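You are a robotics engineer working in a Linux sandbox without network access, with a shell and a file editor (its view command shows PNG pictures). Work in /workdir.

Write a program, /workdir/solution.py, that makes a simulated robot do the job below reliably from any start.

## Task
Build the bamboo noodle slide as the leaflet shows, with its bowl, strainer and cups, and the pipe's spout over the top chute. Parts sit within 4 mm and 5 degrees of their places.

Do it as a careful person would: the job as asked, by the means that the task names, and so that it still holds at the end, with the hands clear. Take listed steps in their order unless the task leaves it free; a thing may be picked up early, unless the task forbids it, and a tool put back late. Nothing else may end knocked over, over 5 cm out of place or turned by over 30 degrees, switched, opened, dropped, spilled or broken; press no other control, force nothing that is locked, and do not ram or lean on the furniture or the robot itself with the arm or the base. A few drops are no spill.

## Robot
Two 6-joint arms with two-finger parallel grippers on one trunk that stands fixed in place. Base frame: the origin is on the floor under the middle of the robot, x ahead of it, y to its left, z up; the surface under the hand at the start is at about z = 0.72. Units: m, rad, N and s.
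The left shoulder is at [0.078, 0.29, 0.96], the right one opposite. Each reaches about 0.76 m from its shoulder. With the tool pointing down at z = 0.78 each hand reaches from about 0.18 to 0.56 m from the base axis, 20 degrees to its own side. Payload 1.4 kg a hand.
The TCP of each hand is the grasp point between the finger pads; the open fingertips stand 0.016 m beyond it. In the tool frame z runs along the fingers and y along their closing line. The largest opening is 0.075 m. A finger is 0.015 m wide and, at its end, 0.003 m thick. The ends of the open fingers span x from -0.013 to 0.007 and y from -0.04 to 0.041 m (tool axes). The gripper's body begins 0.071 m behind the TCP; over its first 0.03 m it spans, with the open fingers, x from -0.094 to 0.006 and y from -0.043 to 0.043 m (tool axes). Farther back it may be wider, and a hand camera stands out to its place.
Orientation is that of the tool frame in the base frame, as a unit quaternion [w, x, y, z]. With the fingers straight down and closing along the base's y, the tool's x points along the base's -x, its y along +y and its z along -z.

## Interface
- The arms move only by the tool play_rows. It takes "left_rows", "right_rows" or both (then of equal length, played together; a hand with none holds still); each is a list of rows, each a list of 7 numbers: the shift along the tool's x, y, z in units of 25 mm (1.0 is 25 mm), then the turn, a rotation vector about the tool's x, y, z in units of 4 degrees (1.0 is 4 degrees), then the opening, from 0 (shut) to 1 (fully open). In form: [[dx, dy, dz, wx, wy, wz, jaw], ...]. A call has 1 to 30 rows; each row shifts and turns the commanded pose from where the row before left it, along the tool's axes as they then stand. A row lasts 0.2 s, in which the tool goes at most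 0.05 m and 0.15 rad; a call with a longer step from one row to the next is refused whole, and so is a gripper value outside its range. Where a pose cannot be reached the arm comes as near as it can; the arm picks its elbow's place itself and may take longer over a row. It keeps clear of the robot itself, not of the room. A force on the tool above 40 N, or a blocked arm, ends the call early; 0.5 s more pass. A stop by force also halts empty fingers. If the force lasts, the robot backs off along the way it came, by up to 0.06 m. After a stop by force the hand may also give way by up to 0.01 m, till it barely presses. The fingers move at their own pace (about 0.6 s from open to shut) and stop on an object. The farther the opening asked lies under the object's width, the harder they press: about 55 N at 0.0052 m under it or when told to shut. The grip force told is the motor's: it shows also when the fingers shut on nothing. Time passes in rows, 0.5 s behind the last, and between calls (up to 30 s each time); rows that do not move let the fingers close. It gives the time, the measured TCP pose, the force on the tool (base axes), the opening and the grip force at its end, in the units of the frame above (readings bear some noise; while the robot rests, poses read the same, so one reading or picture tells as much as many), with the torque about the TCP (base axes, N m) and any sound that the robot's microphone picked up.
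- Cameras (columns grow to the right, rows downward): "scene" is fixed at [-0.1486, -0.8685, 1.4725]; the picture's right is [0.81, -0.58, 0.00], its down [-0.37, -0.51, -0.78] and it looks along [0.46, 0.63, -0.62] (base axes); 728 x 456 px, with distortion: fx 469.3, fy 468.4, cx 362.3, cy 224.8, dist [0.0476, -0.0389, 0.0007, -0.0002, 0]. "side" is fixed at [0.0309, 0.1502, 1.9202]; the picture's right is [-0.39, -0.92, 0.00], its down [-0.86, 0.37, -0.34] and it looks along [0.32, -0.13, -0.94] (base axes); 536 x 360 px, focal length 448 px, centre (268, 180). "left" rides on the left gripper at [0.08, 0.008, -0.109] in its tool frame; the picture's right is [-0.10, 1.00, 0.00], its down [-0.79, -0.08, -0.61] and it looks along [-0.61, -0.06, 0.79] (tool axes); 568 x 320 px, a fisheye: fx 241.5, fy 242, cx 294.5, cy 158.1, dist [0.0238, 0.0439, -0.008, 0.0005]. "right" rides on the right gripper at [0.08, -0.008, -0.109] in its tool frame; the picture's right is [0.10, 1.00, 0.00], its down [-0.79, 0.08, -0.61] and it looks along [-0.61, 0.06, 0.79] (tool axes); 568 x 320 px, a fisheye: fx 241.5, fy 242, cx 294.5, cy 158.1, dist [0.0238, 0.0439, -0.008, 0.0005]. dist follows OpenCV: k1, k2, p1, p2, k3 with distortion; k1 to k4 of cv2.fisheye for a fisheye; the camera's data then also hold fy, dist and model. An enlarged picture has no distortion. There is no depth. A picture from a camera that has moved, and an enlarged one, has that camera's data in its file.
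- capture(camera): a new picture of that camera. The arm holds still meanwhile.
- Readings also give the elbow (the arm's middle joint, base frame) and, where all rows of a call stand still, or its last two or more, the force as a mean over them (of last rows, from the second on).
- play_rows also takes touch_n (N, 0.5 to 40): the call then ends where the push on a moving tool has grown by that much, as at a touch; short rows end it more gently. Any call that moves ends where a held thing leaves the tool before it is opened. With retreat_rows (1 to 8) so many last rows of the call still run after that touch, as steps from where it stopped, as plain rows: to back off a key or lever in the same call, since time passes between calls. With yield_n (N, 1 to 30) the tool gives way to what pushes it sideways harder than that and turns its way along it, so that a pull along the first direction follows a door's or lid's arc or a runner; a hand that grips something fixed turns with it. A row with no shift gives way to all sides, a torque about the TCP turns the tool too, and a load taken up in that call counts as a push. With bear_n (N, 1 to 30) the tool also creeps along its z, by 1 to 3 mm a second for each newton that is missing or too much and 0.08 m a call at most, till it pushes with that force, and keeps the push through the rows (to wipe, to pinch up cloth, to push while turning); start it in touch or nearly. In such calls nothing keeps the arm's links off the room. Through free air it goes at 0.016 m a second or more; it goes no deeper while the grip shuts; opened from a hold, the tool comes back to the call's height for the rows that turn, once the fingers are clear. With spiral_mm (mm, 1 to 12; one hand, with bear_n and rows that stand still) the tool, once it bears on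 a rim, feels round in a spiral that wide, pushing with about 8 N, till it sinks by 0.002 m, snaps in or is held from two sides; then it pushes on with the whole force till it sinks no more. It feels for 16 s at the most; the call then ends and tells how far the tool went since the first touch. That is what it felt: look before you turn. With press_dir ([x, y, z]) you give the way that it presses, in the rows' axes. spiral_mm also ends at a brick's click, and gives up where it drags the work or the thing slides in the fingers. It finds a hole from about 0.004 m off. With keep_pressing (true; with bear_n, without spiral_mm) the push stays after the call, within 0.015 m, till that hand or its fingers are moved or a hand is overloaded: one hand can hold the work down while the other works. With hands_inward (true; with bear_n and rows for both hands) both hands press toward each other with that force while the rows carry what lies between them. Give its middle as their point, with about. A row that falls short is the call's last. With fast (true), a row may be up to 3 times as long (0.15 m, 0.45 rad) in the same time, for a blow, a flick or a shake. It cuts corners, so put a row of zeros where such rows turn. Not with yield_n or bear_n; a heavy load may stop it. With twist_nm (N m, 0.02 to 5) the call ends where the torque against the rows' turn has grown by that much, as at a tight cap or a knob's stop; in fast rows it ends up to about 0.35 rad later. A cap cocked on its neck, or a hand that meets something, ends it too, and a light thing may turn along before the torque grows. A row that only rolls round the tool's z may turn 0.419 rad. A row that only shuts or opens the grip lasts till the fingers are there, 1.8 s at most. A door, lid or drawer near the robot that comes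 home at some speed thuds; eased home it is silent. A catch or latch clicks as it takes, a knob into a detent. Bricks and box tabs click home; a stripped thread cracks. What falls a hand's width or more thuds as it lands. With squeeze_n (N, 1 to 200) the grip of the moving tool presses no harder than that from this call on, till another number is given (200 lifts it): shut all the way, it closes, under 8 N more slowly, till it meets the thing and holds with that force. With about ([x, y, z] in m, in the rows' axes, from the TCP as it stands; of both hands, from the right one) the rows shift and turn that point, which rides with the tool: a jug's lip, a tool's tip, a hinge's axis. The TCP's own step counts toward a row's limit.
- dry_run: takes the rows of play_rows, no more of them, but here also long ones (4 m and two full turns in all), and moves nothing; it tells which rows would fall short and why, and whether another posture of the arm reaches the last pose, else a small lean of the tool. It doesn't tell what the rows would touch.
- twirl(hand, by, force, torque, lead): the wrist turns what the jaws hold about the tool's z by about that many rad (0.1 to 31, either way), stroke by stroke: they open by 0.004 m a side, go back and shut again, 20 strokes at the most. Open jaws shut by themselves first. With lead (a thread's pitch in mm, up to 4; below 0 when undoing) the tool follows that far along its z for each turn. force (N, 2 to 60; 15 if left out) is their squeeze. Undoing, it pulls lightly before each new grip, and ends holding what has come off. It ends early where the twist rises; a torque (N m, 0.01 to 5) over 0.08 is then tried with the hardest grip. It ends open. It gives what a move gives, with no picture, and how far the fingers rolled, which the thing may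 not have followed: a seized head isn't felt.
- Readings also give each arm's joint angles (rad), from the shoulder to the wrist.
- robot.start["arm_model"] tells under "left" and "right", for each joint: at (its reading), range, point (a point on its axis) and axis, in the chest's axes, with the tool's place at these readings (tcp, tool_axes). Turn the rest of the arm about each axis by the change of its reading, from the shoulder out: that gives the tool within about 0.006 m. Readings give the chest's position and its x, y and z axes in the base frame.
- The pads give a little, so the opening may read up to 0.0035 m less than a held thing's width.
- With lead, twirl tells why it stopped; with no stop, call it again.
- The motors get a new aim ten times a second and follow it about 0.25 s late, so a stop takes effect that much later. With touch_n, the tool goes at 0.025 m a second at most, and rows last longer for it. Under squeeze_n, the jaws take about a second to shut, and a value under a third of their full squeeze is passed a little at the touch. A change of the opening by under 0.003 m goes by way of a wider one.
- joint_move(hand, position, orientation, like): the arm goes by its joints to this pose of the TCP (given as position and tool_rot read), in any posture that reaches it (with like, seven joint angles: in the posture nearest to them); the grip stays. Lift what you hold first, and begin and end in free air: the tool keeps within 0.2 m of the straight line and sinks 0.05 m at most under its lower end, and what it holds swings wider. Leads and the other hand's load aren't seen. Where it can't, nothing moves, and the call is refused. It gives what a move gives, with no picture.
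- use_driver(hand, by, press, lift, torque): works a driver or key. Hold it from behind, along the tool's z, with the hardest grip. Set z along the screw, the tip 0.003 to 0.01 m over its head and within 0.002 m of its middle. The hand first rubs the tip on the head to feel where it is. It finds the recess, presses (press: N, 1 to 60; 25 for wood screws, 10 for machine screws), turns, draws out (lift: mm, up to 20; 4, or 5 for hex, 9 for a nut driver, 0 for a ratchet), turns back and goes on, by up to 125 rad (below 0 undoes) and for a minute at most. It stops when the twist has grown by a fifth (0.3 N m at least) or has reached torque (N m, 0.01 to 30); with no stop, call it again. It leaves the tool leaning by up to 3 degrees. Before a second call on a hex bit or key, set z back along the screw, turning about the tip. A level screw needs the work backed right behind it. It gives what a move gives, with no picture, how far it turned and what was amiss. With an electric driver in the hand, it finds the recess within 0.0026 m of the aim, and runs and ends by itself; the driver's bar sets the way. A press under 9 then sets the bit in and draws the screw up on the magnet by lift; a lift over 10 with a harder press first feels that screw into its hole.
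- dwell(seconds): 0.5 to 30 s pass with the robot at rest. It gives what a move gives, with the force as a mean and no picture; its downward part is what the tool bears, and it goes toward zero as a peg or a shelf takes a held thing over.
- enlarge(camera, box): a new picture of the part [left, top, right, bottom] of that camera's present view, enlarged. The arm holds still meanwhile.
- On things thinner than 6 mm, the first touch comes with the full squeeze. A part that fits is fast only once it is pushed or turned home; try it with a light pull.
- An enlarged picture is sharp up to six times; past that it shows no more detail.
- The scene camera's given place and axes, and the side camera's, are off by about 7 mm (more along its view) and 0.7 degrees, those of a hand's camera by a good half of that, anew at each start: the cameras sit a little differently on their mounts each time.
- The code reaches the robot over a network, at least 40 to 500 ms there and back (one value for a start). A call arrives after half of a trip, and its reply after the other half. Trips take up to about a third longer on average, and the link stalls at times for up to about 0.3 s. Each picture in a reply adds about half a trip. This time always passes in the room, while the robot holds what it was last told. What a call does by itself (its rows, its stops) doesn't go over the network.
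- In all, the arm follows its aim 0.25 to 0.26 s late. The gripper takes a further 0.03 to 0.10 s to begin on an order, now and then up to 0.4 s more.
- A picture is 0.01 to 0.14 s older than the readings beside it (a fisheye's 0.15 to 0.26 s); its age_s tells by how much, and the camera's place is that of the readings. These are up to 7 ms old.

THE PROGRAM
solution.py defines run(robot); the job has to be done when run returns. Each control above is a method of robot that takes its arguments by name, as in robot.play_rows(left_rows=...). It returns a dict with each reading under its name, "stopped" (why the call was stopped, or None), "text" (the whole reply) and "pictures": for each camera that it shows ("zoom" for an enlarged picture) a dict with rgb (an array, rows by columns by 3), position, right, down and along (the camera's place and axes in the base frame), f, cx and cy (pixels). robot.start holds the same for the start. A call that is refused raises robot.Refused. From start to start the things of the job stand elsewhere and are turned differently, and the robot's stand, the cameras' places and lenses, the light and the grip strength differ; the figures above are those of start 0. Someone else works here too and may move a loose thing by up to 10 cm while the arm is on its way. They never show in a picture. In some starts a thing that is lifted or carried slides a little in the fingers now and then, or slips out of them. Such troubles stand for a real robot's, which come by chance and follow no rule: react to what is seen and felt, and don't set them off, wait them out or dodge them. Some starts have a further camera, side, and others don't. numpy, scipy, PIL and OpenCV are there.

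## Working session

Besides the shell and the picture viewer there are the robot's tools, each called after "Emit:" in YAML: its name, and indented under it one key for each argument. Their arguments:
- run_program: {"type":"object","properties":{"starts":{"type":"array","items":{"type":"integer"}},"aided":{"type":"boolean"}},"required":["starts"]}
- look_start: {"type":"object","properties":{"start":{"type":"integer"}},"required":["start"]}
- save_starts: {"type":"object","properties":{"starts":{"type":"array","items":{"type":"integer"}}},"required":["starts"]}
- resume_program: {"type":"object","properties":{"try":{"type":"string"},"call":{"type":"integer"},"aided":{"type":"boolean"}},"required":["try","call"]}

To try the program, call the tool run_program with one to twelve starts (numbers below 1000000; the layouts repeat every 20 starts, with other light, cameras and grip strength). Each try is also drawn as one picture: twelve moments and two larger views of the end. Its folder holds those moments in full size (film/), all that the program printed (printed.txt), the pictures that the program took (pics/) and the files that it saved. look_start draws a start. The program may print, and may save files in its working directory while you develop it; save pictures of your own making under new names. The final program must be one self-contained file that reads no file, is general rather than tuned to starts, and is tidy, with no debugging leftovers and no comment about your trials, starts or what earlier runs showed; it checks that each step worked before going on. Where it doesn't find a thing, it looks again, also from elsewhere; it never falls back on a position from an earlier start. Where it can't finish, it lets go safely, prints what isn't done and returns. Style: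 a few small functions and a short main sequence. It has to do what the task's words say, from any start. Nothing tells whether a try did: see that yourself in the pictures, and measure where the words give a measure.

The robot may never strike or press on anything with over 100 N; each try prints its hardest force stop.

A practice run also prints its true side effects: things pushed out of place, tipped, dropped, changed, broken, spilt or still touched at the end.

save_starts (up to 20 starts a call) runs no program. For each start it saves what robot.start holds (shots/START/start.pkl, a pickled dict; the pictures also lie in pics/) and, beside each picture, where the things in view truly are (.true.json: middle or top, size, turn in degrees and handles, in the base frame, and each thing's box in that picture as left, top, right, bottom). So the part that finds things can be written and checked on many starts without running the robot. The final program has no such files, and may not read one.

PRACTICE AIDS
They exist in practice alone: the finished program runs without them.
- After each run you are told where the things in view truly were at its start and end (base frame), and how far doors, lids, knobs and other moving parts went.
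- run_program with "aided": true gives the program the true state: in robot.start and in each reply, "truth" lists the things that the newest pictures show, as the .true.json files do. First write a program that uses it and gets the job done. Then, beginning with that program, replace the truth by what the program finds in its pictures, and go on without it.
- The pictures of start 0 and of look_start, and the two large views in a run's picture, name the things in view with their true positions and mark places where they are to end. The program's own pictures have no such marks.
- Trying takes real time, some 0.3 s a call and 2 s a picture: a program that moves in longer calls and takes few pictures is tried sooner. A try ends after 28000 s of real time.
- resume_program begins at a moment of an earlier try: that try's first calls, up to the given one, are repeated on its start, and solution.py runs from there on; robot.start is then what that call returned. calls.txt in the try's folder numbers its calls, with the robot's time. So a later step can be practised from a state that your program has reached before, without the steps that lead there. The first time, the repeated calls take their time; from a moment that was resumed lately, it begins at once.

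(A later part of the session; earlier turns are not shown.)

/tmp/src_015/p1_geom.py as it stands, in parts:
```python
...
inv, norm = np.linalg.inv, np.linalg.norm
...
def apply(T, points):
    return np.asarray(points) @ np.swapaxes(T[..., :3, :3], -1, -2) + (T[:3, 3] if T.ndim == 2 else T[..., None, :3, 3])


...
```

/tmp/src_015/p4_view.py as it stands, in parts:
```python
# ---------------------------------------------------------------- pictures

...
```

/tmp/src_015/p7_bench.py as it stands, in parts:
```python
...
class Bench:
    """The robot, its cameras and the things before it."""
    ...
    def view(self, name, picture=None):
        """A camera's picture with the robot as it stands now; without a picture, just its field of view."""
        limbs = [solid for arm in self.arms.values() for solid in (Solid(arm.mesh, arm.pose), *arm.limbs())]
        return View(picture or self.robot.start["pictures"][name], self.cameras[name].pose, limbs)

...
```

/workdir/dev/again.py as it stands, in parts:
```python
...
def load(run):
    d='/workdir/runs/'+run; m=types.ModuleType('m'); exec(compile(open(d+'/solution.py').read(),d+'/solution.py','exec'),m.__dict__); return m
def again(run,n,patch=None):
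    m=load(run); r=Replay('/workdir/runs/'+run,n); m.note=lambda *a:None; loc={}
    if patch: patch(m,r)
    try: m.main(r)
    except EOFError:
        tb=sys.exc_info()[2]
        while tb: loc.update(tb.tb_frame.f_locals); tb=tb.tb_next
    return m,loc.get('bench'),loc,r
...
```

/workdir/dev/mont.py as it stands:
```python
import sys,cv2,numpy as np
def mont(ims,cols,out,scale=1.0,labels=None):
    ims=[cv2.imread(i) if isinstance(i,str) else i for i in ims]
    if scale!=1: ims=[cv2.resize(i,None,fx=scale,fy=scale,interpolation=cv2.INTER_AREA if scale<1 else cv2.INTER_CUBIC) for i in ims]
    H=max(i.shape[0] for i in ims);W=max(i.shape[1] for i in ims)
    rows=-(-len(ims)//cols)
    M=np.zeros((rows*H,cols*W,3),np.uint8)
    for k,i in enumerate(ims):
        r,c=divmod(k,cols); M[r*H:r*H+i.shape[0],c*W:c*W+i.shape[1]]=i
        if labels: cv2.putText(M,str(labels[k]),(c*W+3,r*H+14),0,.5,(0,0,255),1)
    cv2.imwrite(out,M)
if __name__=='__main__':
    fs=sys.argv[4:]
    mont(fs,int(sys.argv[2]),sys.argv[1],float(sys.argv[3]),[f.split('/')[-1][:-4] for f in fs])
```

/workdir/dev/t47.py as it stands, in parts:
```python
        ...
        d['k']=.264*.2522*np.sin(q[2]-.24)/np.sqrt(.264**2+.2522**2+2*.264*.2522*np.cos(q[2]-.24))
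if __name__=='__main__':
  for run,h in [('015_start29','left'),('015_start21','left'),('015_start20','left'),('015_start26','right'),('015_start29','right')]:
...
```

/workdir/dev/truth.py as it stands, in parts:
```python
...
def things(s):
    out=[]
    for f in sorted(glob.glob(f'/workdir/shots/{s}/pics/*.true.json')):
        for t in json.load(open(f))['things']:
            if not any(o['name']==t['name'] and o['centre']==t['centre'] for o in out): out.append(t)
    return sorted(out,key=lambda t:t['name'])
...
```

```bash
cd /workdir/dev; cat > snap.py <<'E'
"""replays runs and stores every learn(): prior state, so that it can be looked at or refitted -> /tmp/snap/RUN.pkl"""
from again import *
import os,copy
os.makedirs('/tmp/snap',exist_ok=True)
def state(m,bench):
    B=bench
    key=lambda c: None if c is None else c.hand if hasattr(c,'hand') else 'base'
    th=lambda t:dict(lost=t.lost,anchor=t.anchor,offset=getattr(t,'offset',None),carrier=key(t.carrier))
    return copy.deepcopy(dict(x=B.belief.x,P=B.belief.P.astype('f4'),things=[th(t) for t in B.things],cameras={n:th(t) for n,t in B.cameras.items()},
        arms={h:dict(held=None if a.held is None else B.things.index(a.held),**{k:getattr(a,k) for k in('origin','opening','sense','flank','reading','command','gap','told','force')}) for h,a in B.arms.items()},
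        table=B.table and B.table.points,safe=B.safe and B.safe.points))
def restore(m,robot,s):
    B=m.Bench(robot); B.belief.x,B.belief.P=s['x'].copy(),s['P'].astype(float); car=lambda k:None if k is None else B.base if k=='base' else B.arms[k]
    for t,d in [*zip(B.things,s['things']),*((B.cameras[n],d) for n,d in s['cameras'].items())]: t.__dict__.update(d,carrier=car(d['carrier']))
    for h,d in s['arms'].items(): B.arms[h].__dict__.update(d,held=None if d['held'] is None else B.things[d['held']])
    B.table,B.safe=(None if s[k] is None else m.Delaunay(s[k]) for k in('table','safe')); return B
if __name__=='__main__':
  for run in sys.argv[1:]:
    S=[]
    def patch(m,r):
        learn=m._learn
        def traced(self,name,view,things):
            s=dict(state(m,self),i=r.i,name=name,pic=next(k for k in range(r.i,-1,-1) if isinstance(r.log[k][2],dict) and any(p is view.picture for p in r.log[k][2].get('pictures',{}).values())),which=[self.things.index(t) if t in self.things else t.hand for t in things])
            out=learn(self,name,view,things); s['shares']=[out.get(t) for t in things]; s['after']=[t.pose for t in things]; S.append(s); return out
        m.Bench.learn=traced
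    t=time.time()
    try: again(run,99999,patch)
    except AssertionError as e: print('diverged',e)
    pickle.dump(S,open('/tmp/snap/%s.pkl'%run,'wb')); print(run,len(S),S[-1]['i'],time.time()-t,flush=True)
E
export OMP_NUM_THREADS=1; nohup python snap.py 015_start21 015_start27 015_start20 015_start28 015_start43 > /tmp/s1.log 2>&1 &
nohup python snap.py 015_start26 015_start54 015_start38 015_start29 015_start36 > /tmp/s2.log 2>&1 &
cat ../src/p4_view.py
```

```text
# ---------------------------------------------------------------- pictures

TONES = np.array([[1, -1, 0], [0.5, 0.5, -1], [0.2, 0.2, 0.2]], np.float32)
Solid = collections.namedtuple("Solid", "mesh pose")


def tones(rgb):
    """Two hues and a brightness whose differences depend on neither exposure nor colour cast."""
    return np.log(np.asarray(rgb, np.float32) + 12) @ TONES.T


def camera_frame(picture):
    T = shift(*picture["position"])
    T[:3, :3] = Rotation.from_matrix(np.array([picture[k] for k in ("right", "down", "along")]).T).as_matrix()
    return T


def blurred(image, sigma):
    return cv2.GaussianBlur(np.asarray(image, np.float32), (0, 0), sigma)


def sample(image, pixels):
    flat = np.asarray(pixels, np.float32).reshape(len(pixels), -1, 2)
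    found = cv2.remap(image, flat, None, cv2.INTER_LINEAR, borderMode=cv2.BORDER_REPLICATE)
    return found.reshape(pixels.shape[:-1] + found.shape[2:])


class View:
    """A picture, the frame of its camera, and the limbs of the robot that may hide things in it."""

    def __init__(self, picture, pose, blockers=()):
        self.picture, self.pose, self.blockers = picture, pose, list(blockers)
        self.size = np.array(picture["rgb"].shape[1::-1])
        self.focal = np.array([picture["f"], picture.get("fy", picture["f"])])
        self.middle = np.array([picture["cx"], picture["cy"]])
        self.fisheye = picture.get("model") == "fisheye"
        self.rgb = blurred(picture["rgb"], 0.7)

    def pixels(self, P):
        """Pixels of points given in the camera's frame."""
        k = np.asarray(self.picture.get("dist", np.zeros(5)))
        if self.fisheye:
            r = np.maximum(np.hypot(P[..., :1], P[..., 1:2]), 1e-9)
            angle = np.minimum(np.arctan2(r, P[..., 2:]), 1.7)
            p = P[..., :2] / r * angle * np.polyval([*k[3::-1], 1], angle ** 2)
        else:
            p = P[..., :2] / np.maximum(P[..., 2:], 1e-3)
            if np.any(k):
                r2 = np.minimum(p[..., :1] ** 2 + p[..., 1:] ** 2, 1.2)
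                p = p * (np.polyval([k[4], k[1], k[0], 1], r2) + 2 * (p @ k[[3, 2]])[..., None]) + r2 * k[[3, 2]]
        return p * self.focal + self.middle

    def project(self, points):
        return self.pixels(apply(inv(self.pose), points))

    def shows(self, pixels, border=3):
        inside = ((pixels >= border) & (pixels < self.size - 1 - border)).all(-1)
        return inside & (norm((pixels - self.middle) / self.focal, axis=-1) < 1.1) if self.fisheye else inside


class Sketch:
    """What a view should show of some solids, face by face."""

    def __init__(self, view, solids):
        self.view, self.solids = view, [Solid(s.mesh, s.pose) for s in [*solids, *view.blockers]]
        self.frames = [inv(view.pose) @ s.pose for s in self.solids]
        meshes = [s.mesh for s in self.solids]
        quads = np.concatenate([apply(T, m.quads) for T, m in zip(self.frames, meshes)])
        self.normal = np.concatenate([m.normal @ T[:3, :3].T for T, m in zip(self.frames, meshes)])
        light = 0.8 + 0.2 * self.normal @ view.pose[2, :3]
        self.colour = np.vstack([np.concatenate([m.colour for m in meshes]) * light[:, None], GREY])
        self.owner = np.r_[np.repeat(np.arange(len(meshes)), [len(m.quads) for m in meshes]), -1]
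        centre, corners = quads.mean(1), view.pixels(quads)
        self.offset = (centre * self.normal).sum(1)
        self.front = self.offset < 0
        shown = np.flatnonzero(self.front & (quads[..., 2] > 0.015).all(1)
                               & (corners.max(1) > 0).all(1) & (corners.min(1) < view.size).all(1))
        self.flat = np.r_[np.concatenate([m.flat for m in meshes]), True]
        depth = norm(centre, axis=1) + 10 * self.flat[:-1]
        corners = np.round(np.clip(corners, -3e4, 3e4) * 8).astype(np.int32)
        self.faces = np.full(view.size[::-1], -1, np.int32)
        for face in shown[np.argsort(-depth[shown])]:
            cv2.fillConvexPoly(self.faces, corners[face], int(face), 8, 3)

    def face_at(self, pixels):
        u, v = np.moveaxis(np.clip(np.round(pixels), 0, self.view.size - 1).astype(int), -1, 0)
        return self.faces[v, u]

    def clear_to(self, seen, face):
        """Whether these faces leave those points (in the camera's frame) in sight."""
        behind = self.offset[face] - (self.normal[face] * seen).sum(-1)
        return (face < 0) | (behind < 0.0015 + 2.2 * norm(seen, axis=-1) / self.view.focal[0])

    def edges(self, index, most=300):
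        """Points on a solid's visible edges, the edges' normals in the picture, and the step in tone across."""
        view, mesh, T = self.view, self.solids[index].mesh, self.frames[index]
        a, b = self.front[self.owner[:-1] == index][mesh.sides].T
        ends = mesh.edges[(a != b) | (a & mesh.marked)]
        ends = ends[(apply(T, ends)[..., 2] > 0.015).all(1)]
        along = np.diff(view.pixels(apply(T, ends)), axis=1)[:, 0]
        lengths = np.minimum(norm(along, axis=1), 300)
        marks = np.arange(1.5, lengths.sum() - 1, 3)
        k = np.searchsorted(np.cumsum(lengths), marks)
        points = ends[k, 1] + ((np.cumsum(lengths)[k] - marks) / lengths[k])[:, None] * (ends[k, 0] - ends[k, 1])
        seen, normals = apply(T, points), unit(along[k]) @ [[0, 1], [-1, 0]]
        pixels = view.pixels(seen)
        before, on, after = faces = np.array([self.face_at(pixels + d * normals) for d in (-1.6, 0, 1.6)])
        step = tones(self.colour[after]) - tones(self.colour[before])
        good = np.flatnonzero(view.shows(pixels) & ((self.owner[before] == index) | (self.owner[after] == index))
                              & self.clear_to(seen, faces).all(0) & (norm(step, axis=1) > 0.06))
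        good = good[np.linspace(0, len(good) - 1, min(most, len(good))).astype(int)]
        return points[good], normals[good], step[good]


def likeness(found, expected):
    """How well steps in tone match the expected ones: 0 to 1."""
    size = norm(expected, axis=-1)
    along = np.maximum((found * expected).sum(-1) / size, 0)
    return along ** 3 / (((found * found).sum(-1) + 1e-6) * (along + 0.3 * size + 0.02))


def match_edges(view, pixels, normals, steps, reach):
    """The offset of the best matching edge near each point, and how well it matches."""
    stride = max(0.5, reach / 12)
    offsets = np.arange(-np.ceil(reach / stride) - 1, np.ceil(reach / stride) + 2) * stride
    line = pixels[:, None] + offsets[:, None] * normals[:, None]
    ahead, behind = (sample(view.rgb, line + s * max(1.3, stride) * normals[:, None]) for s in (1, -1))
    like = likeness(tones(ahead) - tones(behind), steps[:, None])
    sharp = np.where(like > 0.02, norm(ahead - behind, axis=-1), 0)
    before, here, after = sharp[:, :-2], sharp[:, 1:-1], sharp[:, 2:]
    merit = like[:, 1:-1] * ((here >= before) & (here > after))
    best = np.arange(len(merit)), (merit * np.exp(-(offsets[1:-1] / reach) ** 2)).argmax(1)
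    fine = 0.5 * (before - after)[best] / np.minimum((before + after - 2 * here)[best], -1e-9)
    return offsets[1:-1][best[1]] + np.clip(fine, -0.5, 0.5) * stride, merit[best]


class Outline:
    """A solid's edges in one view, to be laid on the picture's by a small change of the solid's frame T."""

    def __init__(self, view, T, spread, points, normals, steps):
        self.view, self.T, self.spread = view, T, spread
        self.points, self.normals, self.steps = points, normals, steps
        self.per_mm = view.focal[0] / norm(T[:3, 3]) / 1000

    def pixels(self, change, every=1):
        return self.view.pixels(apply(self.T @ frame(change), self.points[::every]))

    def slopes(self, change):
        pixels = self.pixels(change + np.eye(7, 6, -1) * 1e-5)
        return pixels[0], (pixels[1:] - pixels[0]) / 1e-5

    def slide(self):
        """Tries all likely shifts across the picture. Gives the best change, and how far edges may still be off."""
        slopes = self.slopes(np.zeros(6))[1]
        moves = slopes.mean(1)
        scatter = moves.T @ self.spread @ moves + 0.5 * np.eye(2)
        gain = self.spread @ moves @ inv(scatter)
        stride = max(1.3, 0.3 * np.sqrt(np.linalg.eigvalsh(scatter)[1]))
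        grid = np.mgrid[-12:13, -12:13].reshape(2, -1).T * stride
        odds = (grid @ inv(scatter) * grid).sum(1)
        changes, every = grid[odds < 13] @ gain.T, len(self.points) // 120 + 1
        image, pixels = tones(blurred(self.view.rgb, 0.5 * stride)), self.pixels(changes, every)
        across = stride * self.normals[::every]
        like = likeness(sample(image, pixels + across) - sample(image, pixels - across), self.steps[::every])
        slopes = (slopes * self.normals).sum(-1)
        left = (slopes * ((self.spread - gain @ moves.T @ self.spread) @ slopes)).sum(0).mean()
        return changes[(like.mean(1) * (1 - odds[odds < 13] / 90)).argmax()], min(2 * np.sqrt(left) + stride, 24)

    def fit(self):
        """Gives the share of edges found, the frame's change, and the picture's evidence as normal equations."""
        change, reach = self.slide()
        last = max(1.6, 0.8 * self.per_mm)
        for reach in np.geomspace(max(reach, 1.5 * last), last, 5 + int(reach > 3 * last) * 2):
            pixels, slopes = self.slopes(change)
            slopes = (slopes * self.normals).sum(-1)
            offsets, merit = match_edges(self.view, pixels, self.normals, self.steps, reach)
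            offsets, trust = offsets + change @ slopes, np.minimum(merit / 0.4, 1) ** 2
            trust = trust * min(1, 40 / (trust.sum() + 1e-9)) / (0.5 + 0.2 * self.per_mm) ** 2
            for _ in range(4):
                weighted = slopes * trust / (1 + (3 * (offsets - change @ slopes) / reach) ** 2)
                H, h = weighted @ slopes.T, weighted @ offsets
                change = np.linalg.solve(np.eye(6) + self.spread @ H, self.spread @ h)
        found = np.mean(np.minimum(merit / 0.25, 1) * (np.abs(offsets - change @ slopes) < 0.6 * last))
        soften = inv(np.eye(6) + H @ self.model_error())
        return found, change, soften @ H, soften @ h

    def model_error(self):
        """What no number of edge points can beat, since the model is a little off."""
        share, ray = 0.0003 / norm(self.points.std(0)), inv(self.T)[:3, 3]
        return block_diag(0.00015 ** 2 * np.eye(3) + np.outer(ray, ray) * share ** 2, (0.6 * share) ** 2 * np.eye(3))
```

```bash
cd /workdir; cat src/p2_mesh.py src/p3_shapes.py
```

```text
# ---------------------------------------------------------------- meshes

class Mesh:
    """Quads with a colour each. Flat ones lie under everything else and are drawn first."""

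    def __init__(self, grids):
        """grids: (points[rows, columns, 3], a colour for each strip between rows, flat)."""
        quads = [np.stack([g[:-1, :-1], g[:-1, 1:], g[1:, 1:], g[1:, :-1]], 2).reshape(-1, 4, 3) for g, _, _ in grids]
        self.grids, self.quads = grids, np.concatenate(quads)
        self.colour = np.concatenate([np.repeat(np.array(c, float), g.shape[1] - 1, 0) for g, c, _ in grids])
        self.flat = np.concatenate([np.full(len(q), flat) for q, (_, _, flat) in zip(quads, grids)])
        self.normal = unit(np.cross(self.quads[:, 2] - self.quads[:, 0], self.quads[:, 3] - self.quads[:, 1]))
        self.centre = self.quads.mean(1)
        self._find_edges()

    def _find_edges(self):
        ends = np.stack([self.quads, np.roll(self.quads, -1, 1)], 2).reshape(-1, 2, 3)
        faces = {}
        for k in np.flatnonzero(norm(ends[:, 0] - ends[:, 1], axis=1) > 1e-6):
            faces.setdefault(tuple(np.round(ends[k].sum(0) * 2e5 + 0.123).astype(int)), []).append(k)
        pairs = np.array([(v[0], v[-1]) for v in faces.values()])
        self.edge_index, self.edges, self.sides = pairs[:, 0], ends[pairs[:, 0]], pairs // 4
        a, b = self.sides.T
        self.marked = ((a == b) | ((self.normal[a] * self.normal[b]).sum(1) < 0.8)
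                       | (self.colour[a] != self.colour[b]).any(1))

    @functools.cache
    def cloud(self, spacing):
        """Points on the surface, about that far apart."""
        u, v = np.mgrid[0:1:6j, 0:1:6j].reshape(2, -1)
        points = (np.c_[(1 - u) * (1 - v), u * (1 - v), u * v, (1 - u) * v] @ self.quads).reshape(-1, 3)
        return points[np.unique(np.round(points / spacing), axis=0, return_index=True)[1]]


def lathe(profile, at=np.eye(4), sides=24, flat=False):
    """A turned shape. profile: (radius mm, height mm, colour up to the next point), solid on its left."""
    rows, colours = [], []
    for (r0, z0, colour), (r1, z1, _) in zip(profile, profile[1:]):
        pieces = int(np.hypot(r1 - r0, z1 - z0) / 14) + 1
        rows += list(np.linspace((r0, z0), (r1, z1), pieces, endpoint=False))
        colours += [colour] * pieces
    r, z = np.array(rows + [profile[-1][:2]]).T[:, :, None] / 1000
    angle = np.linspace(0, 2 * np.pi, sides + 1)
    return [(apply(at, np.stack([r * np.cos(angle), r * np.sin(angle), z + 0 * angle], -1)), colours, flat)]


def sheet(corners, colour, step, flat):
    """A quad, its corners counter-clockwise as seen from outside, cut into small ones."""
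    a, b, c, d = np.array(corners, float)
    columns, rows = (int(norm(e - a) / step + 1e-6) + 2 for e in (b, d))
    return [(np.linspace(np.linspace(a, b, columns), np.linspace(d, c, columns), rows), [colour] * (rows - 1), flat)]


def stack(levels, colour, step=0.0207, flat=False):
    """The solid through rectangles, each given as (z, x from, x to, y from, y to) in mm, from below."""
    rings = [np.array([(a, c, z), (b, c, z), (b, d, z), (a, d, z)]) / 1000 for z, a, b, c, d in levels]
    walls = [[low[i - 1], low[i], high[i], high[i - 1]] for low, high in zip(rings, rings[1:]) for i in range(4)]
    return sum((sheet(face, colour, step, flat) for face in walls + [rings[-1], rings[0][::-1]]), [])


# ---------------------------------------------------------------- the kit (its measures are in mm)

TABLE = 0.72
GREY, WHITE, BLACK = (190, 190, 190), (195, 195, 195), (60, 60, 60)
WOOD, PALE, CREAM, BROWN, WICKER = (135, 98, 80), (205, 183, 150), (265, 245, 205), (115, 83, 66), (110, 92, 62)
GREEN, NODE, PITH, GLAZE = (122, 145, 82), (65, 88, 48), (190, 177, 136), (76, 90, 122)
BANDS = {"red": (162, 64, 58), "yellow": (200, 160, 57), "blue": (57, 75, 138), "pipe": (185, 182, 180)}
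LENGTHS = {"red": 44, "yellow": 94, "blue": 144, "pipe": 236}
DECKS = {"base": (400, 216, 19), "holder": (104, 220, 14)}
# Of two sockets, the first is under the closed end of their chute.
SOCKETS = {"red": [(-76.3, -54), (53.7, -54)], "yellow": [(97.8, 65.1), (-13.6, -1.7)],
           "blue": [(-109.1, 75.7), (20.9, 75.7)], "pipe": [(-175.9, 75.7)]}
RINGS = {"cup": [(-165, -72.1), (-165, -2.1)], "bowl": [(142.4, -51)]}
HOLDER_SOCKETS = [(x, y) for x in (-29, 29) for y in (-87, -29, 29, 87)][:-1]
CHUTE_FEET = (-85, 45)
CHUTE_AXIS = shift(z=0.0465) @ turn(1, np.radians(5))
STRAINER_SEAT = 0.016
# Height, then back and front edge, then inner and outer face, in the tool's frame.
FINGER = np.array([(-58, -94, 5, 4, 25), (-46, -92, 4, 4, 25), (-28, -50, 4, 3, 17.8),
                   (-12, -33, 4.8, 1.5, 9.5), (4, -15.6, 5.9, 0, 4.8), (16, -4.4, 6.2, 0, 2.7)])


def dim(colour, share):
    return tuple(share * c for c in colour)


def spot(xy, z=0.0):
    return shift(xy[0] / 1000, xy[1] / 1000, z / 1000)


def ring(xy, outer, inner, foot, top, colour):
    return lathe([(outer, foot, colour), (outer, top, colour), (inner, top, dim(colour, 0.75)), (inner, foot, None)], spot(xy))


def base_shape():
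    grids = stack([(2, -200, 200, -108, 108), (17, -200, 200, -108, 108), (19, -198, 198, -106, 106)], WOOD, flat=True)
    for kind, colour in BANDS.items():
        for xy in SOCKETS[kind]:
            grids += lathe([(18, 19, colour), (18, 35, colour), (13.9, 35, colour), (12.4, 33.5, dim(colour, 0.5)),
                            (12.4, 19, dim(WOOD, 0.3)), (0, 19, None)], spot(xy))
    for kind, outer in (("cup", 27.1), ("bowl", 38.1)):
        for xy in RINGS[kind]:
            grids += ring(xy, outer, outer - 4.7, 19, 24, PALE)
    return grids


def holder_shape():
    deck = stack([(0, -52, 52, -110, 110), (14, -52, 52, -110, 110)], dim(PALE, 0.8), flat=True)
    return sum((ring(xy, 18, 13.5, 14, 28, dim(PALE, 0.9)) for xy in HOLDER_SOCKETS), deck)


def cane_shape(kind):
    top = LENGTHS[kind]
    profile = [(0, 0, GREEN), (10.4, 0, GREEN), (12, 3.5, GREEN), (12, 22, BANDS[kind]), (12, 36, GREEN)]
    for z in range(70, top - 10, 55):
        profile += [(12, z - 2, NODE), (12, z + 2, GREEN)]
    if kind != "pipe":
        return lathe(profile + [(12, top, GREEN), (6, top, CREAM), (6, top + 9, CREAM), (4, top + 11.5, CREAM), (0, top + 11.5, None)])
    return lathe(profile + [(12, top, GREEN), (0, top, None)]) + spout_shape()


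def spout_shape():
    return lathe([(6.6, 9, CREAM), (6.6, 57.7, CREAM), (0, 57.7, None)], shift(z=0.2235) @ turn(1, np.radians(99)), 16)


def cup_shape():
    return lathe([(0, 0, WHITE), (21.2, 0, WHITE), (24.7, 36, BANDS["blue"]), (25.2, 42, WHITE), (26, 50, dim(WHITE, 1.1)),
                  (22.9, 50, dim(WHITE, 0.67)), (18.1, 5, dim(WHITE, 0.4)), (0, 5, None)], sides=32)


def bowl_shape():
    return lathe([(0, 0, GLAZE), (32.5, 0, GLAZE), (32.5, 7, GLAZE), (41, 9, GLAZE), (49, 42, GLAZE),
                  (46, 42, (155, 166, 176)), (28.5, 4.5, (140, 148, 156)), (0, 4.5, None)], sides=32)


def strainer_shape():
    return lathe([(0, 0, WICKER), (28.6, 0, WICKER), (36.4, 12, WICKER), (43.2, 26, PALE), (50, 26, PALE), (50, 34, dim(CREAM, 0.92)),
                  (39.6, 34, dim(PALE, 0.8)), (39.6, 26.5, WICKER), (32.4, 14, WICKER), (26.6, 3, WICKER), (0, 3, None)], sides=32)


def chute_shape():
    """A sloping half pipe on two feet, closed at its upper end."""
    angle, rim = np.linspace(0, np.pi, 13), dim(CREAM, 0.92)

    def arc(radius, x, depth=1):
        return apply(CHUTE_AXIS, np.c_[x + 0 * angle, -radius * np.cos(angle), -depth * radius * np.sin(angle)] / 1000)

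    xs = np.r_[np.linspace(-125, -10.8, 9), np.linspace(-9.2, 125, 10)]
    outer, inner = np.array([arc(23, x) for x in xs]), np.array([arc(19, max(x, -120.4)) for x in xs])
    skin = [*outer, *inner[::-1], arc(19, -120.4, 0), arc(23, -125, 0), outer[0]]
    grids = [(np.array(skin), [GREEN] * 8 + [NODE] + [GREEN] * 9 + [rim] + [PITH] * 18 + [dim(PITH, 0.9), rim, rim], False),
             (np.array([outer[:, 0], inner[:, 0]]), [rim], False), (np.array([inner[:, -1], outer[:, -1]]), [rim], False)]
    for x in CHUTE_FEET:
        grids += lathe([(7, 8, dim(BROWN, 0.4)), (7, 0, BROWN), (15.6, 0, BROWN), (15.6, 26.5 - 0.0875 * x, None)], spot((x, 0)))
    return grids


def leaflet_shape():
    """The sheet as it leans on its stand, with a patch for its title and for each figure."""
    patches = [(-197, 4, 270, 289, dim(GREY, 0.9))]
    for row, column in np.ndindex(3, 4):
        dark = (row, column) in ((0, 2), (0, 3), (2, 0))
        patches.append((100 * column - 193, 100 * column - 107, 88 * row + 16, 88 * row + 58, (130, 112, 95) if dark else (195, 183, 170)))
    grids = stack([(-2, -210, 210, 0, 297), (0, -210, 210, 0, 297)], dim(WHITE, 1.35), 0.025, flat=True)
    for *edges, colour in patches:
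        grids += stack([(0, *edges), (0.5, *edges)], colour, 0.05)
    return [(apply(shift(z=0.004) @ turn(0, np.radians(60)), points), *rest) for points, *rest in grids]


SHAPES = {"leaflet": leaflet_shape, "base": base_shape, "holder": holder_shape, "cup": cup_shape, "bowl": bowl_shape, "strainer": strainer_shape,
          "chute": chute_shape, "spout": spout_shape, **{kind: functools.partial(cane_shape, kind) for kind in LENGTHS}}
MESHES = {kind: Mesh(shape()) for kind, shape in SHAPES.items()}
ROUND = ("cup", "bowl", "strainer", "red", "yellow", "blue")

# ---------------------------------------------------------------- the robot's shape

# Link, the two ends in that link's frame (mm), radius (mm), colour.
LIMBS = [(1, (0, 0, 20), (0, 0, 264), 42, WHITE), (2, (-60, 0, 10), (-60, 0, 245), 38, WHITE),
         (3, (0, 0, 0), (0, 0, 74), 36, BLACK), (3, (0, 0, 74), (-56, 0, 74), 38, BLACK),
         (5, (-44, 0, -170), (-44, 0, -100), 32, BLACK), (5, (-20, 0, -118), (75, 0, -118), 10, BLACK),
         (5, (86, -8, -118), (86, 8, -118), 19, BLACK)]
SLAB = (-0.085, -0.435, 0.80), (0.165, 0.435, 0.862)


def limb_mesh(a, b, radius, colour):
    along = np.subtract(b, a)
    axes = Rotation.align_vectors(along, Z)[0].as_rotvec()
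    end, reach = norm(along), 0.7 * radius
    return Mesh(lathe([(0, -reach, colour), (radius, -reach, colour), (radius, end + reach, colour), (0, end + reach, None)],
                      frame([*np.divide(a, 1000), *axes]), 10))


@functools.cache
def hand_mesh(gap_mm):
    """The two fingers at that opening."""
    grids = []
    for side in (1, -1):
        levels = [(z, back, front, *sorted(side * (gap_mm / 2 + np.array(faces)))) for z, back, front, *faces in FINGER]
        grids += stack(levels, BLACK, 1)
    return Mesh(grids)


@functools.cache
def hand_balls(gap_mm):
    """Balls that fill the fingers and their rack, as rows of x, y, z and radius in the tool's frame."""
    balls = [(x, y, -69, 14) for x in np.linspace(-83, -5, 5) for y in np.linspace(-50, 50, 6)]
    for z in (14, 9, 3, -4, -12, -21, -30, -39, -48):
        back, front, inner, outer = (np.interp(z, FINGER[:, 0], column) for column in FINGER.T[1:])
        radius = max(2.5, (outer - inner) / 2)
        for x in np.linspace(back + radius, front - radius, int((front - back) / (radius + 3.5)) + 1):
            balls += [(x, side * (gap_mm / 2 + inner + radius), z, radius) for side in (1, -1)]
    return np.array(balls) / 1000


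LIMB_MESHES = [(limb[0], limb_mesh(*limb[1:])) for limb in LIMBS]
LIMB_MESHES.append((5, Mesh(stack([(-82, -94, 6, -50, 50), (-56, -94, 8, -55, 55)], BLACK, 0.03))))
LIMB_BALLS = [(link, np.linspace((*a, radius), (*b, radius), int(norm(np.subtract(b, a)) / radius) + 2) / 1000)
              for link, a, b, radius, _ in LIMBS]
```

```bash
cd /workdir/runs; n(){ cat $1/notes.txt | awk -v a=$2 -v b=$3 '$1>=a && $1<=b' | grep -v "hand 0\|see right$\|see left$" | cut -c1-150; }; n 015_start20 199 240; echo; n 015_start38 735 765; echo; n 015_start26 236 266; echo; n 015_start28 51 80
```

```text
199 398s    see scene base 0.50
199 398s    see side base 0.65
199 398s    see left base 0.50
199 398s    see right base 0.85
199 398s move chute left 1.87 [-38.0 0.0 48.9 | 1.6 153.6 4.9] True
203 413s    see left chute 0.88
205 416s    see left chute 0.91
206 418s at grasp [-2.2 1.9 -0.3 | -0.3 -0.4 0.0]
207 420s gap 0.0448
209 422s in hand chute 1 0.802 0.802
209 422s    see left chute 0.80
209 422s slid [1.1 -0.9 0.3 | 0.2 -0.1 -0.3]
211 428s in hand chute 1 0.734 0.734
211 428s    see left base 0.69 chute 0.73
211 428s slid [-0.3 -0.0 0.1 | -0.0 -0.1 -0.0]
213 432s    see left base 0.70 chute 0.77
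214 432s    see side base 0.65 chute 0.69
215 432s    see scene base 0.50 chute 0.58
215 432s ran up chute [2.4 1.4 22.4 | 0.0 0.3 0.6]
217 435s    see left base 0.66 chute 0.76
217 435s ran up chute [1.1 0.3 19.1 | 0.1 0.1 -0.3]
218 438s lowered chute [6.0 3.2 8.7 | 0.6 -1.0 -0.3] [0.5 0.1 6. ]
220 445s stirred chute [6.4 3.8 8.8 | 1.0 -1.6 0.1] [-3.7  2.7  4.7]
221 445s    see left base 0.66 chute 0.74
222 445s    see side base 0.74 chute 0.72
223 445s    see scene base 0.50 chute 0.65
223 445s seen down chute [9.3 5.2 10.0 | 0.9 -0.9 0.3]
225 448s in hand chute 1 0.741 0.741
225 448s    see left base 0.71 chute 0.74
225 448s slid [-0.2 -0.3 -0.2 | 0.2 -0.2 0.3]
227 451s    see left base 0.77 chute 0.74
228 451s    see side base 0.68 chute 0.71
229 451s    see scene base 0.52 chute 0.59
229 451s ran up chute [1.3 -0.3 20.7 | 0.0 0.2 0.2]
230 454s lowered chute [4.8 2.6 8.3 | 0.6 -0.7 0.2] [-0.1 -0.4  6.6]
232 461s stirred chute [5.8 3.1 7.4 | 1.0 -1.2 0.1] [-3.2  3.6  4.9]
233 461s    see left base 0.71 chute 0.71
234 461s    see side base 0.74 chute 0.71
235 461s    see scene base 0.52 chute 0.63
235 461s seen down chute [9.1 4.8 10.0 | 1.2 -0.8 -0.0]
237 464s in hand chute 1 0.729 0.729
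237 464s    see left base 0.79 chute 0.73
237 464s slid [-0.2 -0.2 -0.1 | 0.2 -0.2 0.2]
239 467s    see left base 0.77 chute 0.72
240 467s    see side base 0.71 chute 0.71

735 1472s lowered pipe [1.1 2.0 0.5 | 0.5 -0.1 0.3] [1.3 0.5 4.1]
736 1472s    see left base 0.46 yellow 0.63 yellow 0.77 blue 0.85 blue 0.81 red 0.83 pipe 0.59
737 1472s    see side base 0.51 blue 0.66 pipe 0.66
738 1472s    see right base 0.63 yellow 0.76 blue 0.73 blue 0.82 pipe 0.65
739 1472s    see scene pipe 0.97
740 1472s    see right pipe 0.64
741 1472s    see side pipe 0.57
741 1472s seen down pipe [0.8 0.5 -0.4 | 0.1 -0.1 0.2]
744 1479s    see left base 0.47 yellow 0.62 yellow 0.68 blue 0.73 blue 0.86 pipe 0.64
745 1479s    see scene pipe 0.81
746 1479s    see right pipe 0.63
747 1479s    see left pipe 0.56
748 1479s    see side pipe 0.55
748 1479s released pipe [0.5 0.1 -0.2 | 0.1 -0.2 0.7]
752 1479s    see scene base 0.49
752 1479s    see side base 0.82
752 1479s    see left base 0.50
752 1479s    see right base 0.49
752 1479s sought 0 holder True
757 1492s    see scene base 0.45 bowl 0.59 strainer 0.88 chute 0.79 chute 0.70 blue 0.78 blue 0.85 chute 0.86 pipe 0.68
757 1492s    see right base 0.54 cup 0.65 cup 0.51 bowl 0.50 strainer 0.90 red 0.69 red 0.61 chute 0.77 yellow 0.67 chute 0.71 blue 0.83 blue 0.69 chu
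757 1492s    see left base 0.43 cup 0.66 cup 0.73 bowl 0.39 strainer 0.62 red 0.70 red 0.58 chute 0.78 yellow 0.62 chute 0.56 blue 0.74 blue 0.64 chut
757 1492s    see side base 0.42 cup 0.75 cup 0.74 strainer 0.97 chute 0.95 chute 0.82 chute 0.96 pipe 0.50
758 1492s    see scene pipe 0.71
759 1492s    see left pipe 0.62
760 1492s    see side pipe 0.54
760 1492s final cup 0.682 [-0.0 -1.1 -0.0 | 0.6 0.0 -0.0]
760 1492s final cup 0.713 [0.9 -0.4 -0.1 | 0.8 -0.2 0.0]
760 1492s final bowl 0.597 [2.0 0.7 3.1 | 0.9 -1.4 -0.0]
760 1492s SETBACK a bowl is out of place
764 1492s    see scene base 0.47
764 1492s    see side base 0.80
764 1492s    see left base 0.40
764 1492s    see right base 0.51
764 1492s stock 0 red 0.353
764 1492s sought 0 holder True
764 1492s SETBACK no hand can bring a bowl

236 467s    see scene base 0.60
236 467s    see side base 0.54
236 467s    see left base 0.85
236 467s    see right base 0.52
236 467s move yellow right 1.57 [0.0 -0.2 89.5 | 126.7 -103.6 25.5] True
240 485s    see right yellow 0.84
242 488s    see right yellow 0.52
243 490s at grasp [0.1 -0.9 -0.7 | 0.1 0.1 -0.2]
244 491s gap 0.0226
246 494s in hand yellow 4 0.463 0.582
246 494s    see right yellow 0.65
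246 494s slid [-0.3 -1.0 -2.9 | -2.5 -10.7 -3.4]
249 506s in hand yellow 10 0.466 0.466
249 506s    see right base 0.77 yellow 0.43
249 506s slid [-0.0 0.3 -0.2 | 0.0 -0.1 0.0]
251 509s    see right base 0.75 yellow 0.42
252 509s    see side base 0.75 yellow 0.25
253 509s    see left base 0.70 red 0.68 yellow 0.45
253 509s ran up yellow [-5.1 1.6 22.7 | 1.1 2.6 -0.0]
255 512s    see right base 0.72 yellow 0.34
256 512s    see side base 0.74 yellow 0.24
257 512s    see left base 0.70 red 0.65 yellow 0.44
257 512s ran up yellow [-1.5 -1.3 22.6 | -0.4 0.5 0.0]
258 516s lowered yellow [-5.2 -0.7 15.5 | -0.2 2.0 -0.0] [-1.5 -1.4  6.3]
260 523s stirred yellow [-5.9 1.5 16.3 | 0.2 2.3 -0.0] [ 1.1 -2.7  8.1]
261 523s    see right base 0.73 yellow 0.37
262 523s    see side base 0.74 yellow 0.33
263 523s    see left base 0.71 red 0.63 yellow 0.52
263 523s seen down yellow [-3.9 1.0 16.1 | 0.0 2.2 0.0]
265 526s in hand yellow 41 0.374 0.438
265 526s    see right base 0.74 yellow 0.47
265 526s slid [-2.0 0.3 2.4 | -1.0 -1.9 1.2]

51 171s sought 3 cup [0.378 0.065 0.72 ]
51 171s move cup left 1.44 [1.5 2.7 44.5 | -151.1 -87.2 -13.3] True
54 184s    see left cup 0.77
56 188s    see left cup 0.46
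57 190s at grasp [0.0 -0.2 2.1 | -0.1 0.1 0.1]
58 191s gap 0.049
60 194s in hand cup 41 0.406 0.406
60 194s    see left cup 0.41
60 194s slid [1.6 0.3 -1.2 | 1.2 0.6 0.5]
62 198s in hand cup 41 0.405 0.408
62 198s    see left base 0.71 cup 0.47
62 198s slid [-2.8 0.5 2.6 | -3.5 -5.8 -1.6]
64 202s    see left base 0.77 cup 0.39
64 202s ran up cup [2.6 -1.6 14.4 | -0.1 0.1 -0.0]
66 205s    see left base 0.74 cup 0.39
66 205s ran up cup [3.2 -1.0 12.2 | -0.1 -0.3 0.0]
68 209s    see left base 0.74 cup 0.39
68 209s ran up cup [1.0 -0.7 11.6 | -0.2 -0.0 -0.0]
69 211s lowered cup [1.4 0.4 1.6 | -0.1 -0.0 -0.0] [-0.1  0.5  2.8]
70 211s    see left base 0.75 cup 0.38
70 211s seen down cup [2.9 0.9 2.3 | 0.0 -0.4 0.0]
73 215s    see left base 0.78 cup 0.70
74 215s    see scene base 0.67 cup 0.73
75 215s    see side base 0.44 cup 0.70
75 215s SETBACK the cup does not sit right
79 215s    see scene base 0.73
79 215s    see side base 0.77
79 215s    see left base 0.77
79 215s    see right base 0.67
79 215s move cup left 1.55 [-0.8 0.2 43.1 | 19.8 150.7 -5.0] True
```

```bash
cd /workdir/dev; cat > t50.py <<'E'
"""true slides in the hand: change of the true centre in the told tool frame from call to call"""
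from again import *
import glob,os,re
from scipy.spatial.transform import Rotation as R
NAME=dict(red='red',yellow='yellow',blue='tall',pipe='pipe',cup='cup',bowl='bowl',strainer='strainer',chute='chute')
for d in sorted(sum((glob.glob('/workdir/runs/'+b+'_*') for b in sys.argv[1:]),[])):
    L=pickle.load(open(d+'/log.pkl','rb')); out=[]; n=0
    for line in open(d+'/notes.txt'):
        w=line.split()
        if len(w)>3 and w[2]=='move': kind,h=w[3],w[4]
        if len(w)>2 and w[2]=='gap':
            i=int(w[0]); prev=None; n+=1; rel0=None
            for k in range(i,len(L)):
                nm,a,x=L[k]
                if nm!='play_rows' or isinstance(x,str): continue
                if x[h+'_grip_force']<20: break
                tr=x['truth']['things'] if isinstance(x['truth'],dict) else x['truth']; p=np.array(x[h+'_position']); Q=R.from_quat(np.roll(x[h+'_tool_rot'],-1))
                c=[t for t in tr if NAME[kind] in t['name']]
                if not c: continue
                t=min(c,key=lambda t:np.linalg.norm(t['centre']-(p if prev is None else p+Q.apply(prev))))
                rel=Q.inv().apply(t['centre']-p)
                if np.linalg.norm(rel)>.15: continue
                if prev is not None and .04>np.linalg.norm(rel-prev)>(.0045 if len(a[h+'_rows'])<15 else .008): out.append('%d:%s+%d %s tilt%d>%d gap%.1f'%(k,kind,k-i,(Q.apply(rel-prev)*1e3).round().astype(int),tilt,t['tilt'],x[h+'_finger_gap']*1e3))
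                prev=rel; tilt=t['tilt']
    print(os.path.basename(d),n,'; '.join(out))
E
python t50.py 013 014 015; cat /tmp/s?.log
```

```text
013_start2 15 38:cup+3 [ 1 -4  2] tilt1>0 gap48.5; 63:cup+3 [10 -2  3] tilt2>3 gap49.2; 135:red+3 [  1 -11   0] tilt1>1 gap22.4; 175:chute+3 [-10  -1   7] tilt2>11 gap43.9; 197:yellow+1 [ 0  0 -5] tilt1>1 gap22.4; 246:chute+3 [ 5  8 -2] tilt2>2 gap44.9; 287:blue+3 [ 0 -9 -1] tilt1>1 gap22.8; 310:blue+3 [ 0 -9  1] tilt1>1 gap22.4; 339:chute+3 [-3  8 -4] tilt12>3 gap39.3; 363:pipe+4 [ 4 -2 -1] tilt19>2 gap22.8; 381:pipe+3 [-8  3  1] tilt2>70 gap22.8; 382:pipe+4 [ 4 12 -3] tilt70>1 gap22.8; 384:pipe+6 [-3 -3 -3] tilt1>1 gap22.8
013_start3 15 37:cup+3 [ 6 -4  4] tilt2>1 gap48.3; 59:cup+3 [-10   5  -1] tilt1>2 gap48.6; 170:chute+3 [-2  7 -3] tilt2>1 gap44.6; 240:chute+3 [ 1 12 -4] tilt2>1 gap44.8; 362:blue+3 [-8  4 -7] tilt1>3 gap22.7
014_start23 2 82:cup+3 [-9  4 -1] tilt1>2 gap48.8
014_start24 16 59:cup+3 [8 3 3] tilt2>2 gap49.6; 289:blue+3 [-2 -8  6] tilt2>4 gap22.6; 336:chute+5 [-3 -4 -2] tilt1>1 gap40.2; 377:pipe+3 [-3 -7  3] tilt1>20 gap22.6
014_start34 22 39:cup+3 [ 3 -2  4] tilt1>4 gap49.3; 288:red+3 [-5  5 -4] tilt90>3 gap22.6; 351:yellow+3 [2 8 3] tilt1>1 gap22.6; 406:blue+3 [0 7 4] tilt2>18 gap22.6
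014_start35 15 38:cup+3 [ 7 12  5] tilt2>3 gap49.5; 57:cup+3 [-7 15  1] tilt1>1 gap50.4; 77:bowl+3 [ 7 -6 -7] tilt3>5 gap4.6; 80:bowl+6 [-3  4  0] tilt3>2 gap4.6; 107:strainer+3 [  2 -12 -19] tilt3>10 gap10.3; 110:strainer+6 [-2  4  1] tilt1>0 gap10.3; 128:red+3 [ 1 -7 -9] tilt2>1 gap22.7; 151:red+5 [8 1 8] tilt2>1 gap22.4; 172:red+3 [  0 -20  -9] tilt1>1 gap22.4; 215:yellow+3 [  3 -11   6] tilt2>1 gap22.4; 236:yellow+3 [ 0 -9  0] tilt2>2 gap22.7; 277:blue+3 [ 0  0 10] tilt2>2 gap22.4; 298:blue+3 [  3 -10   3] tilt2>1 gap22.7; 321:chute+3 [-7 -5  3] tilt1>4 gap43.8; 353:pipe+3 [ 5  6 10] tilt2>2 gap22.9
015_start20 13 53:cup+3 [  8 -10  -7] tilt0>4 gap49.8; 111:bowl+3 [11 -2  3] tilt3>30 gap4.9; 112:bowl+4 [ 7  0 10] tilt30>2 gap4.9; 138:strainer+3 [ -4 -14   0] tilt2>1 gap10.6; 162:red+3 [  6 -27  -7] tilt0>2 gap22.4; 187:red+3 [-8 -7 -4] tilt0>0 gap22.4; 313:yellow+3 [  3 -15   0] tilt1>1 gap22.4; 337:yellow+3 [ -1 -24   1] tilt0>0 gap22.4; 396:blue+3 [ -7 -13 -11] tilt0>6 gap22.4; 397:blue+4 [ 7 -8  1] tilt6>1 gap22.4; 421:blue+3 [  1 -16  -1] tilt0>0 gap22.8
015_start21 18 51:cup+3 [ 2 -8  4] tilt1>2 gap49.3; 77:cup+3 [12  9 11] tilt0>9 gap49.3; 236:chute+3 [ 7  8 -2] tilt0>1 gap44.8; 449:yellow+3 [12  5 -2] tilt1>1 gap22.7; 519:blue+3 [-2  8 -2] tilt1>3 gap22.4; 578:chute+3 [ -2   6 -11] tilt14>2 gap37.5
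015_start26 16 63:cup+3 [-9  6  3] tilt1>1 gap49.1; 114:bowl+3 [-17  -1   7] tilt3>30 gap4.7; 115:bowl+4 [ 0 -4 -8] tilt30>1 gap4.7; 170:red+3 [-8 12  4] tilt0>7 gap22.6; 196:red+3 [5 5 6] tilt1>7 gap22.2; 307:yellow+63 [ -2 -14  -4] tilt12>8 gap22.6; 330:yellow+3 [-9  1  3] tilt0>4 gap22.6; 355:yellow+3 [-2 14 -7] tilt1>1 gap22.6; 409:blue+3 [-1 16  5] tilt0>13 gap22.6; 445:blue+4 [ 0 -1 -5] tilt15>2 gap22.6; 501:pipe+4 [-13  15   6] tilt0>37 gap22.6; 502:pipe+5 [11  0 -8] tilt37>2 gap22.6
015_start27 15 332:blue+4 [-3 -3 -8] tilt1>1 gap22.7; 336:blue+8 [1 5 1] tilt1>0 gap22.7; 366:blue+3 [-7  9 -1] tilt0>6 gap22.7; 390:blue+1 [ -1   1 -17] tilt1>0 gap22.4; 398:blue+9 [ 0  9 -1] tilt1>1 gap22.4; 403:blue+14 [-1 -8  1] tilt2>5 gap22.4; 420:blue+3 [-8 -3  2] tilt0>3 gap22.7
015_start28 19 124:cup+3 [ 4 -8  6] tilt2>1 gap49.9; 204:red+3 [-4  9 -1] tilt1>13 gap22.9; 403:blue+3 [-2  5  9] tilt0>23 gap22.6; 416:blue+16 [-5 -1  1] tilt1>3 gap22.6; 542:pipe+5 [-3  8  5] tilt0>31 gap22.9; 584:pipe+5 [-1 -3 -8] tilt0>1 gap22.9
015_start29 19 38:cup+3 [-12  -6  -1] tilt1>1 gap49.5; 68:cup+3 [  8 -14   6] tilt0>4 gap48.8; 240:red+3 [ 7 -8  6] tilt0>1 gap22.6; 306:chute+3 [ 2 11 -4] tilt1>1 gap44.1; 573:yellow+3 [-13   5  -9] tilt1>2 gap22.6; 599:chute+3 [ 7 13 -1] tilt0>0 gap44.5; 671:blue+3 [13  8 -9] tilt1>27 gap22.6; 672:blue+4 [2 1 6] tilt27>2 gap22.6; 725:chute+3 [5 6 6] tilt1>4 gap42.5; 726:chute+4 [-1  3  4] tilt4>1 gap42.5; 803:pipe+6 [ 0 -5 -7] tilt0>0 gap22.6
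015_start36 15 59:cup+3 [ 8 -4  3] tilt1>1 gap49.1; 87:cup+3 [-8  0  3] tilt0>3 gap48.6; 129:bowl+1 [-1 -1 -5] tilt3>4 gap4.4; 131:bowl+3 [  3 -13  -1] tilt4>0 gap4.4; 180:red+3 [  4 -22 -12] tilt1>0 gap22.4; 207:red+3 [ 13  -3 -14] tilt0>30 gap22.4; 287:yellow+3 [  6 -12  -3] tilt1>1 gap22.7; 449:pipe+6 [-9 -1 10] tilt0>45 gap22.7
015_start38 19 61:cup+3 [20 15  0] tilt0>3 gap50.0; 85:cup+3 [18 -2  3] tilt0>2 gap49.6; 179:red+3 [ 2 10  6] tilt1>6 gap22.6; 254:red+3 [-5 -9  4] tilt1>1 gap22.4; 308:chute+3 [ 0 15 -2] tilt0>1 gap43.9; 468:chute+3 [-5 11 -3] tilt0>5 gap44.8; 470:chute+5 [-4 -4 -3] tilt5>1 gap44.8; 514:blue+3 [-5  1 -8] tilt0>49 gap22.6; 515:blue+4 [-8 -2 -5] tilt49>0 gap22.6; 538:blue+3 [  1 -12   3] tilt0>1 gap22.8; 595:chute+3 [ -1  14 -12] tilt1>1 gap37.8; 597:chute+5 [-1 -5 -2] tilt1>1 gap37.6; 632:pipe+5 [-6 11  4] tilt0>21 gap22.8; 677:pipe+7 [ -6  21 -13] tilt0>57 gap22.8; 678:pipe+8 [-7  5 -6] tilt57>2 gap22.8
015_start43 17 59:cup+3 [ 8 -3  3] tilt0>3 gap50.0; 85:cup+3 [-12   4  -1] tilt0>2 gap49.0; 209:chute+3 [-3  7 -4] tilt1>1 gap44.3; 290:chute+3 [-2  8 -3] tilt0>8 gap44.9; 404:chute+3 [-4 13  3] tilt0>2 gap43.8; 427:chute+3 [-3  5  7] tilt1>0 gap40.9
015_start54 18 185:red+3 [-8  5 -3] tilt90>11 gap22.6; 263:red+3 [-7  5 -4] tilt90>12 gap22.6; 527:chute+3 [-4  6 12] tilt1>30 gap43.7; 528:chute+4 [-1 -1 -6] tilt30>1 gap43.7
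```

```bash
sleep 420; cat /tmp/s?.log
```

```text
Setback: the cup is not where it was
Setback: the yellow does not go into its seat
Setback: the yellow does not go into its seat
The slide is built.
015_start21 416 682 220.7955720424652
Setback: the yellow does not go into its seat
Setback: the yellow did not stay where it was put
The slide is built.
015_start26 359 581 199.24671149253845
```

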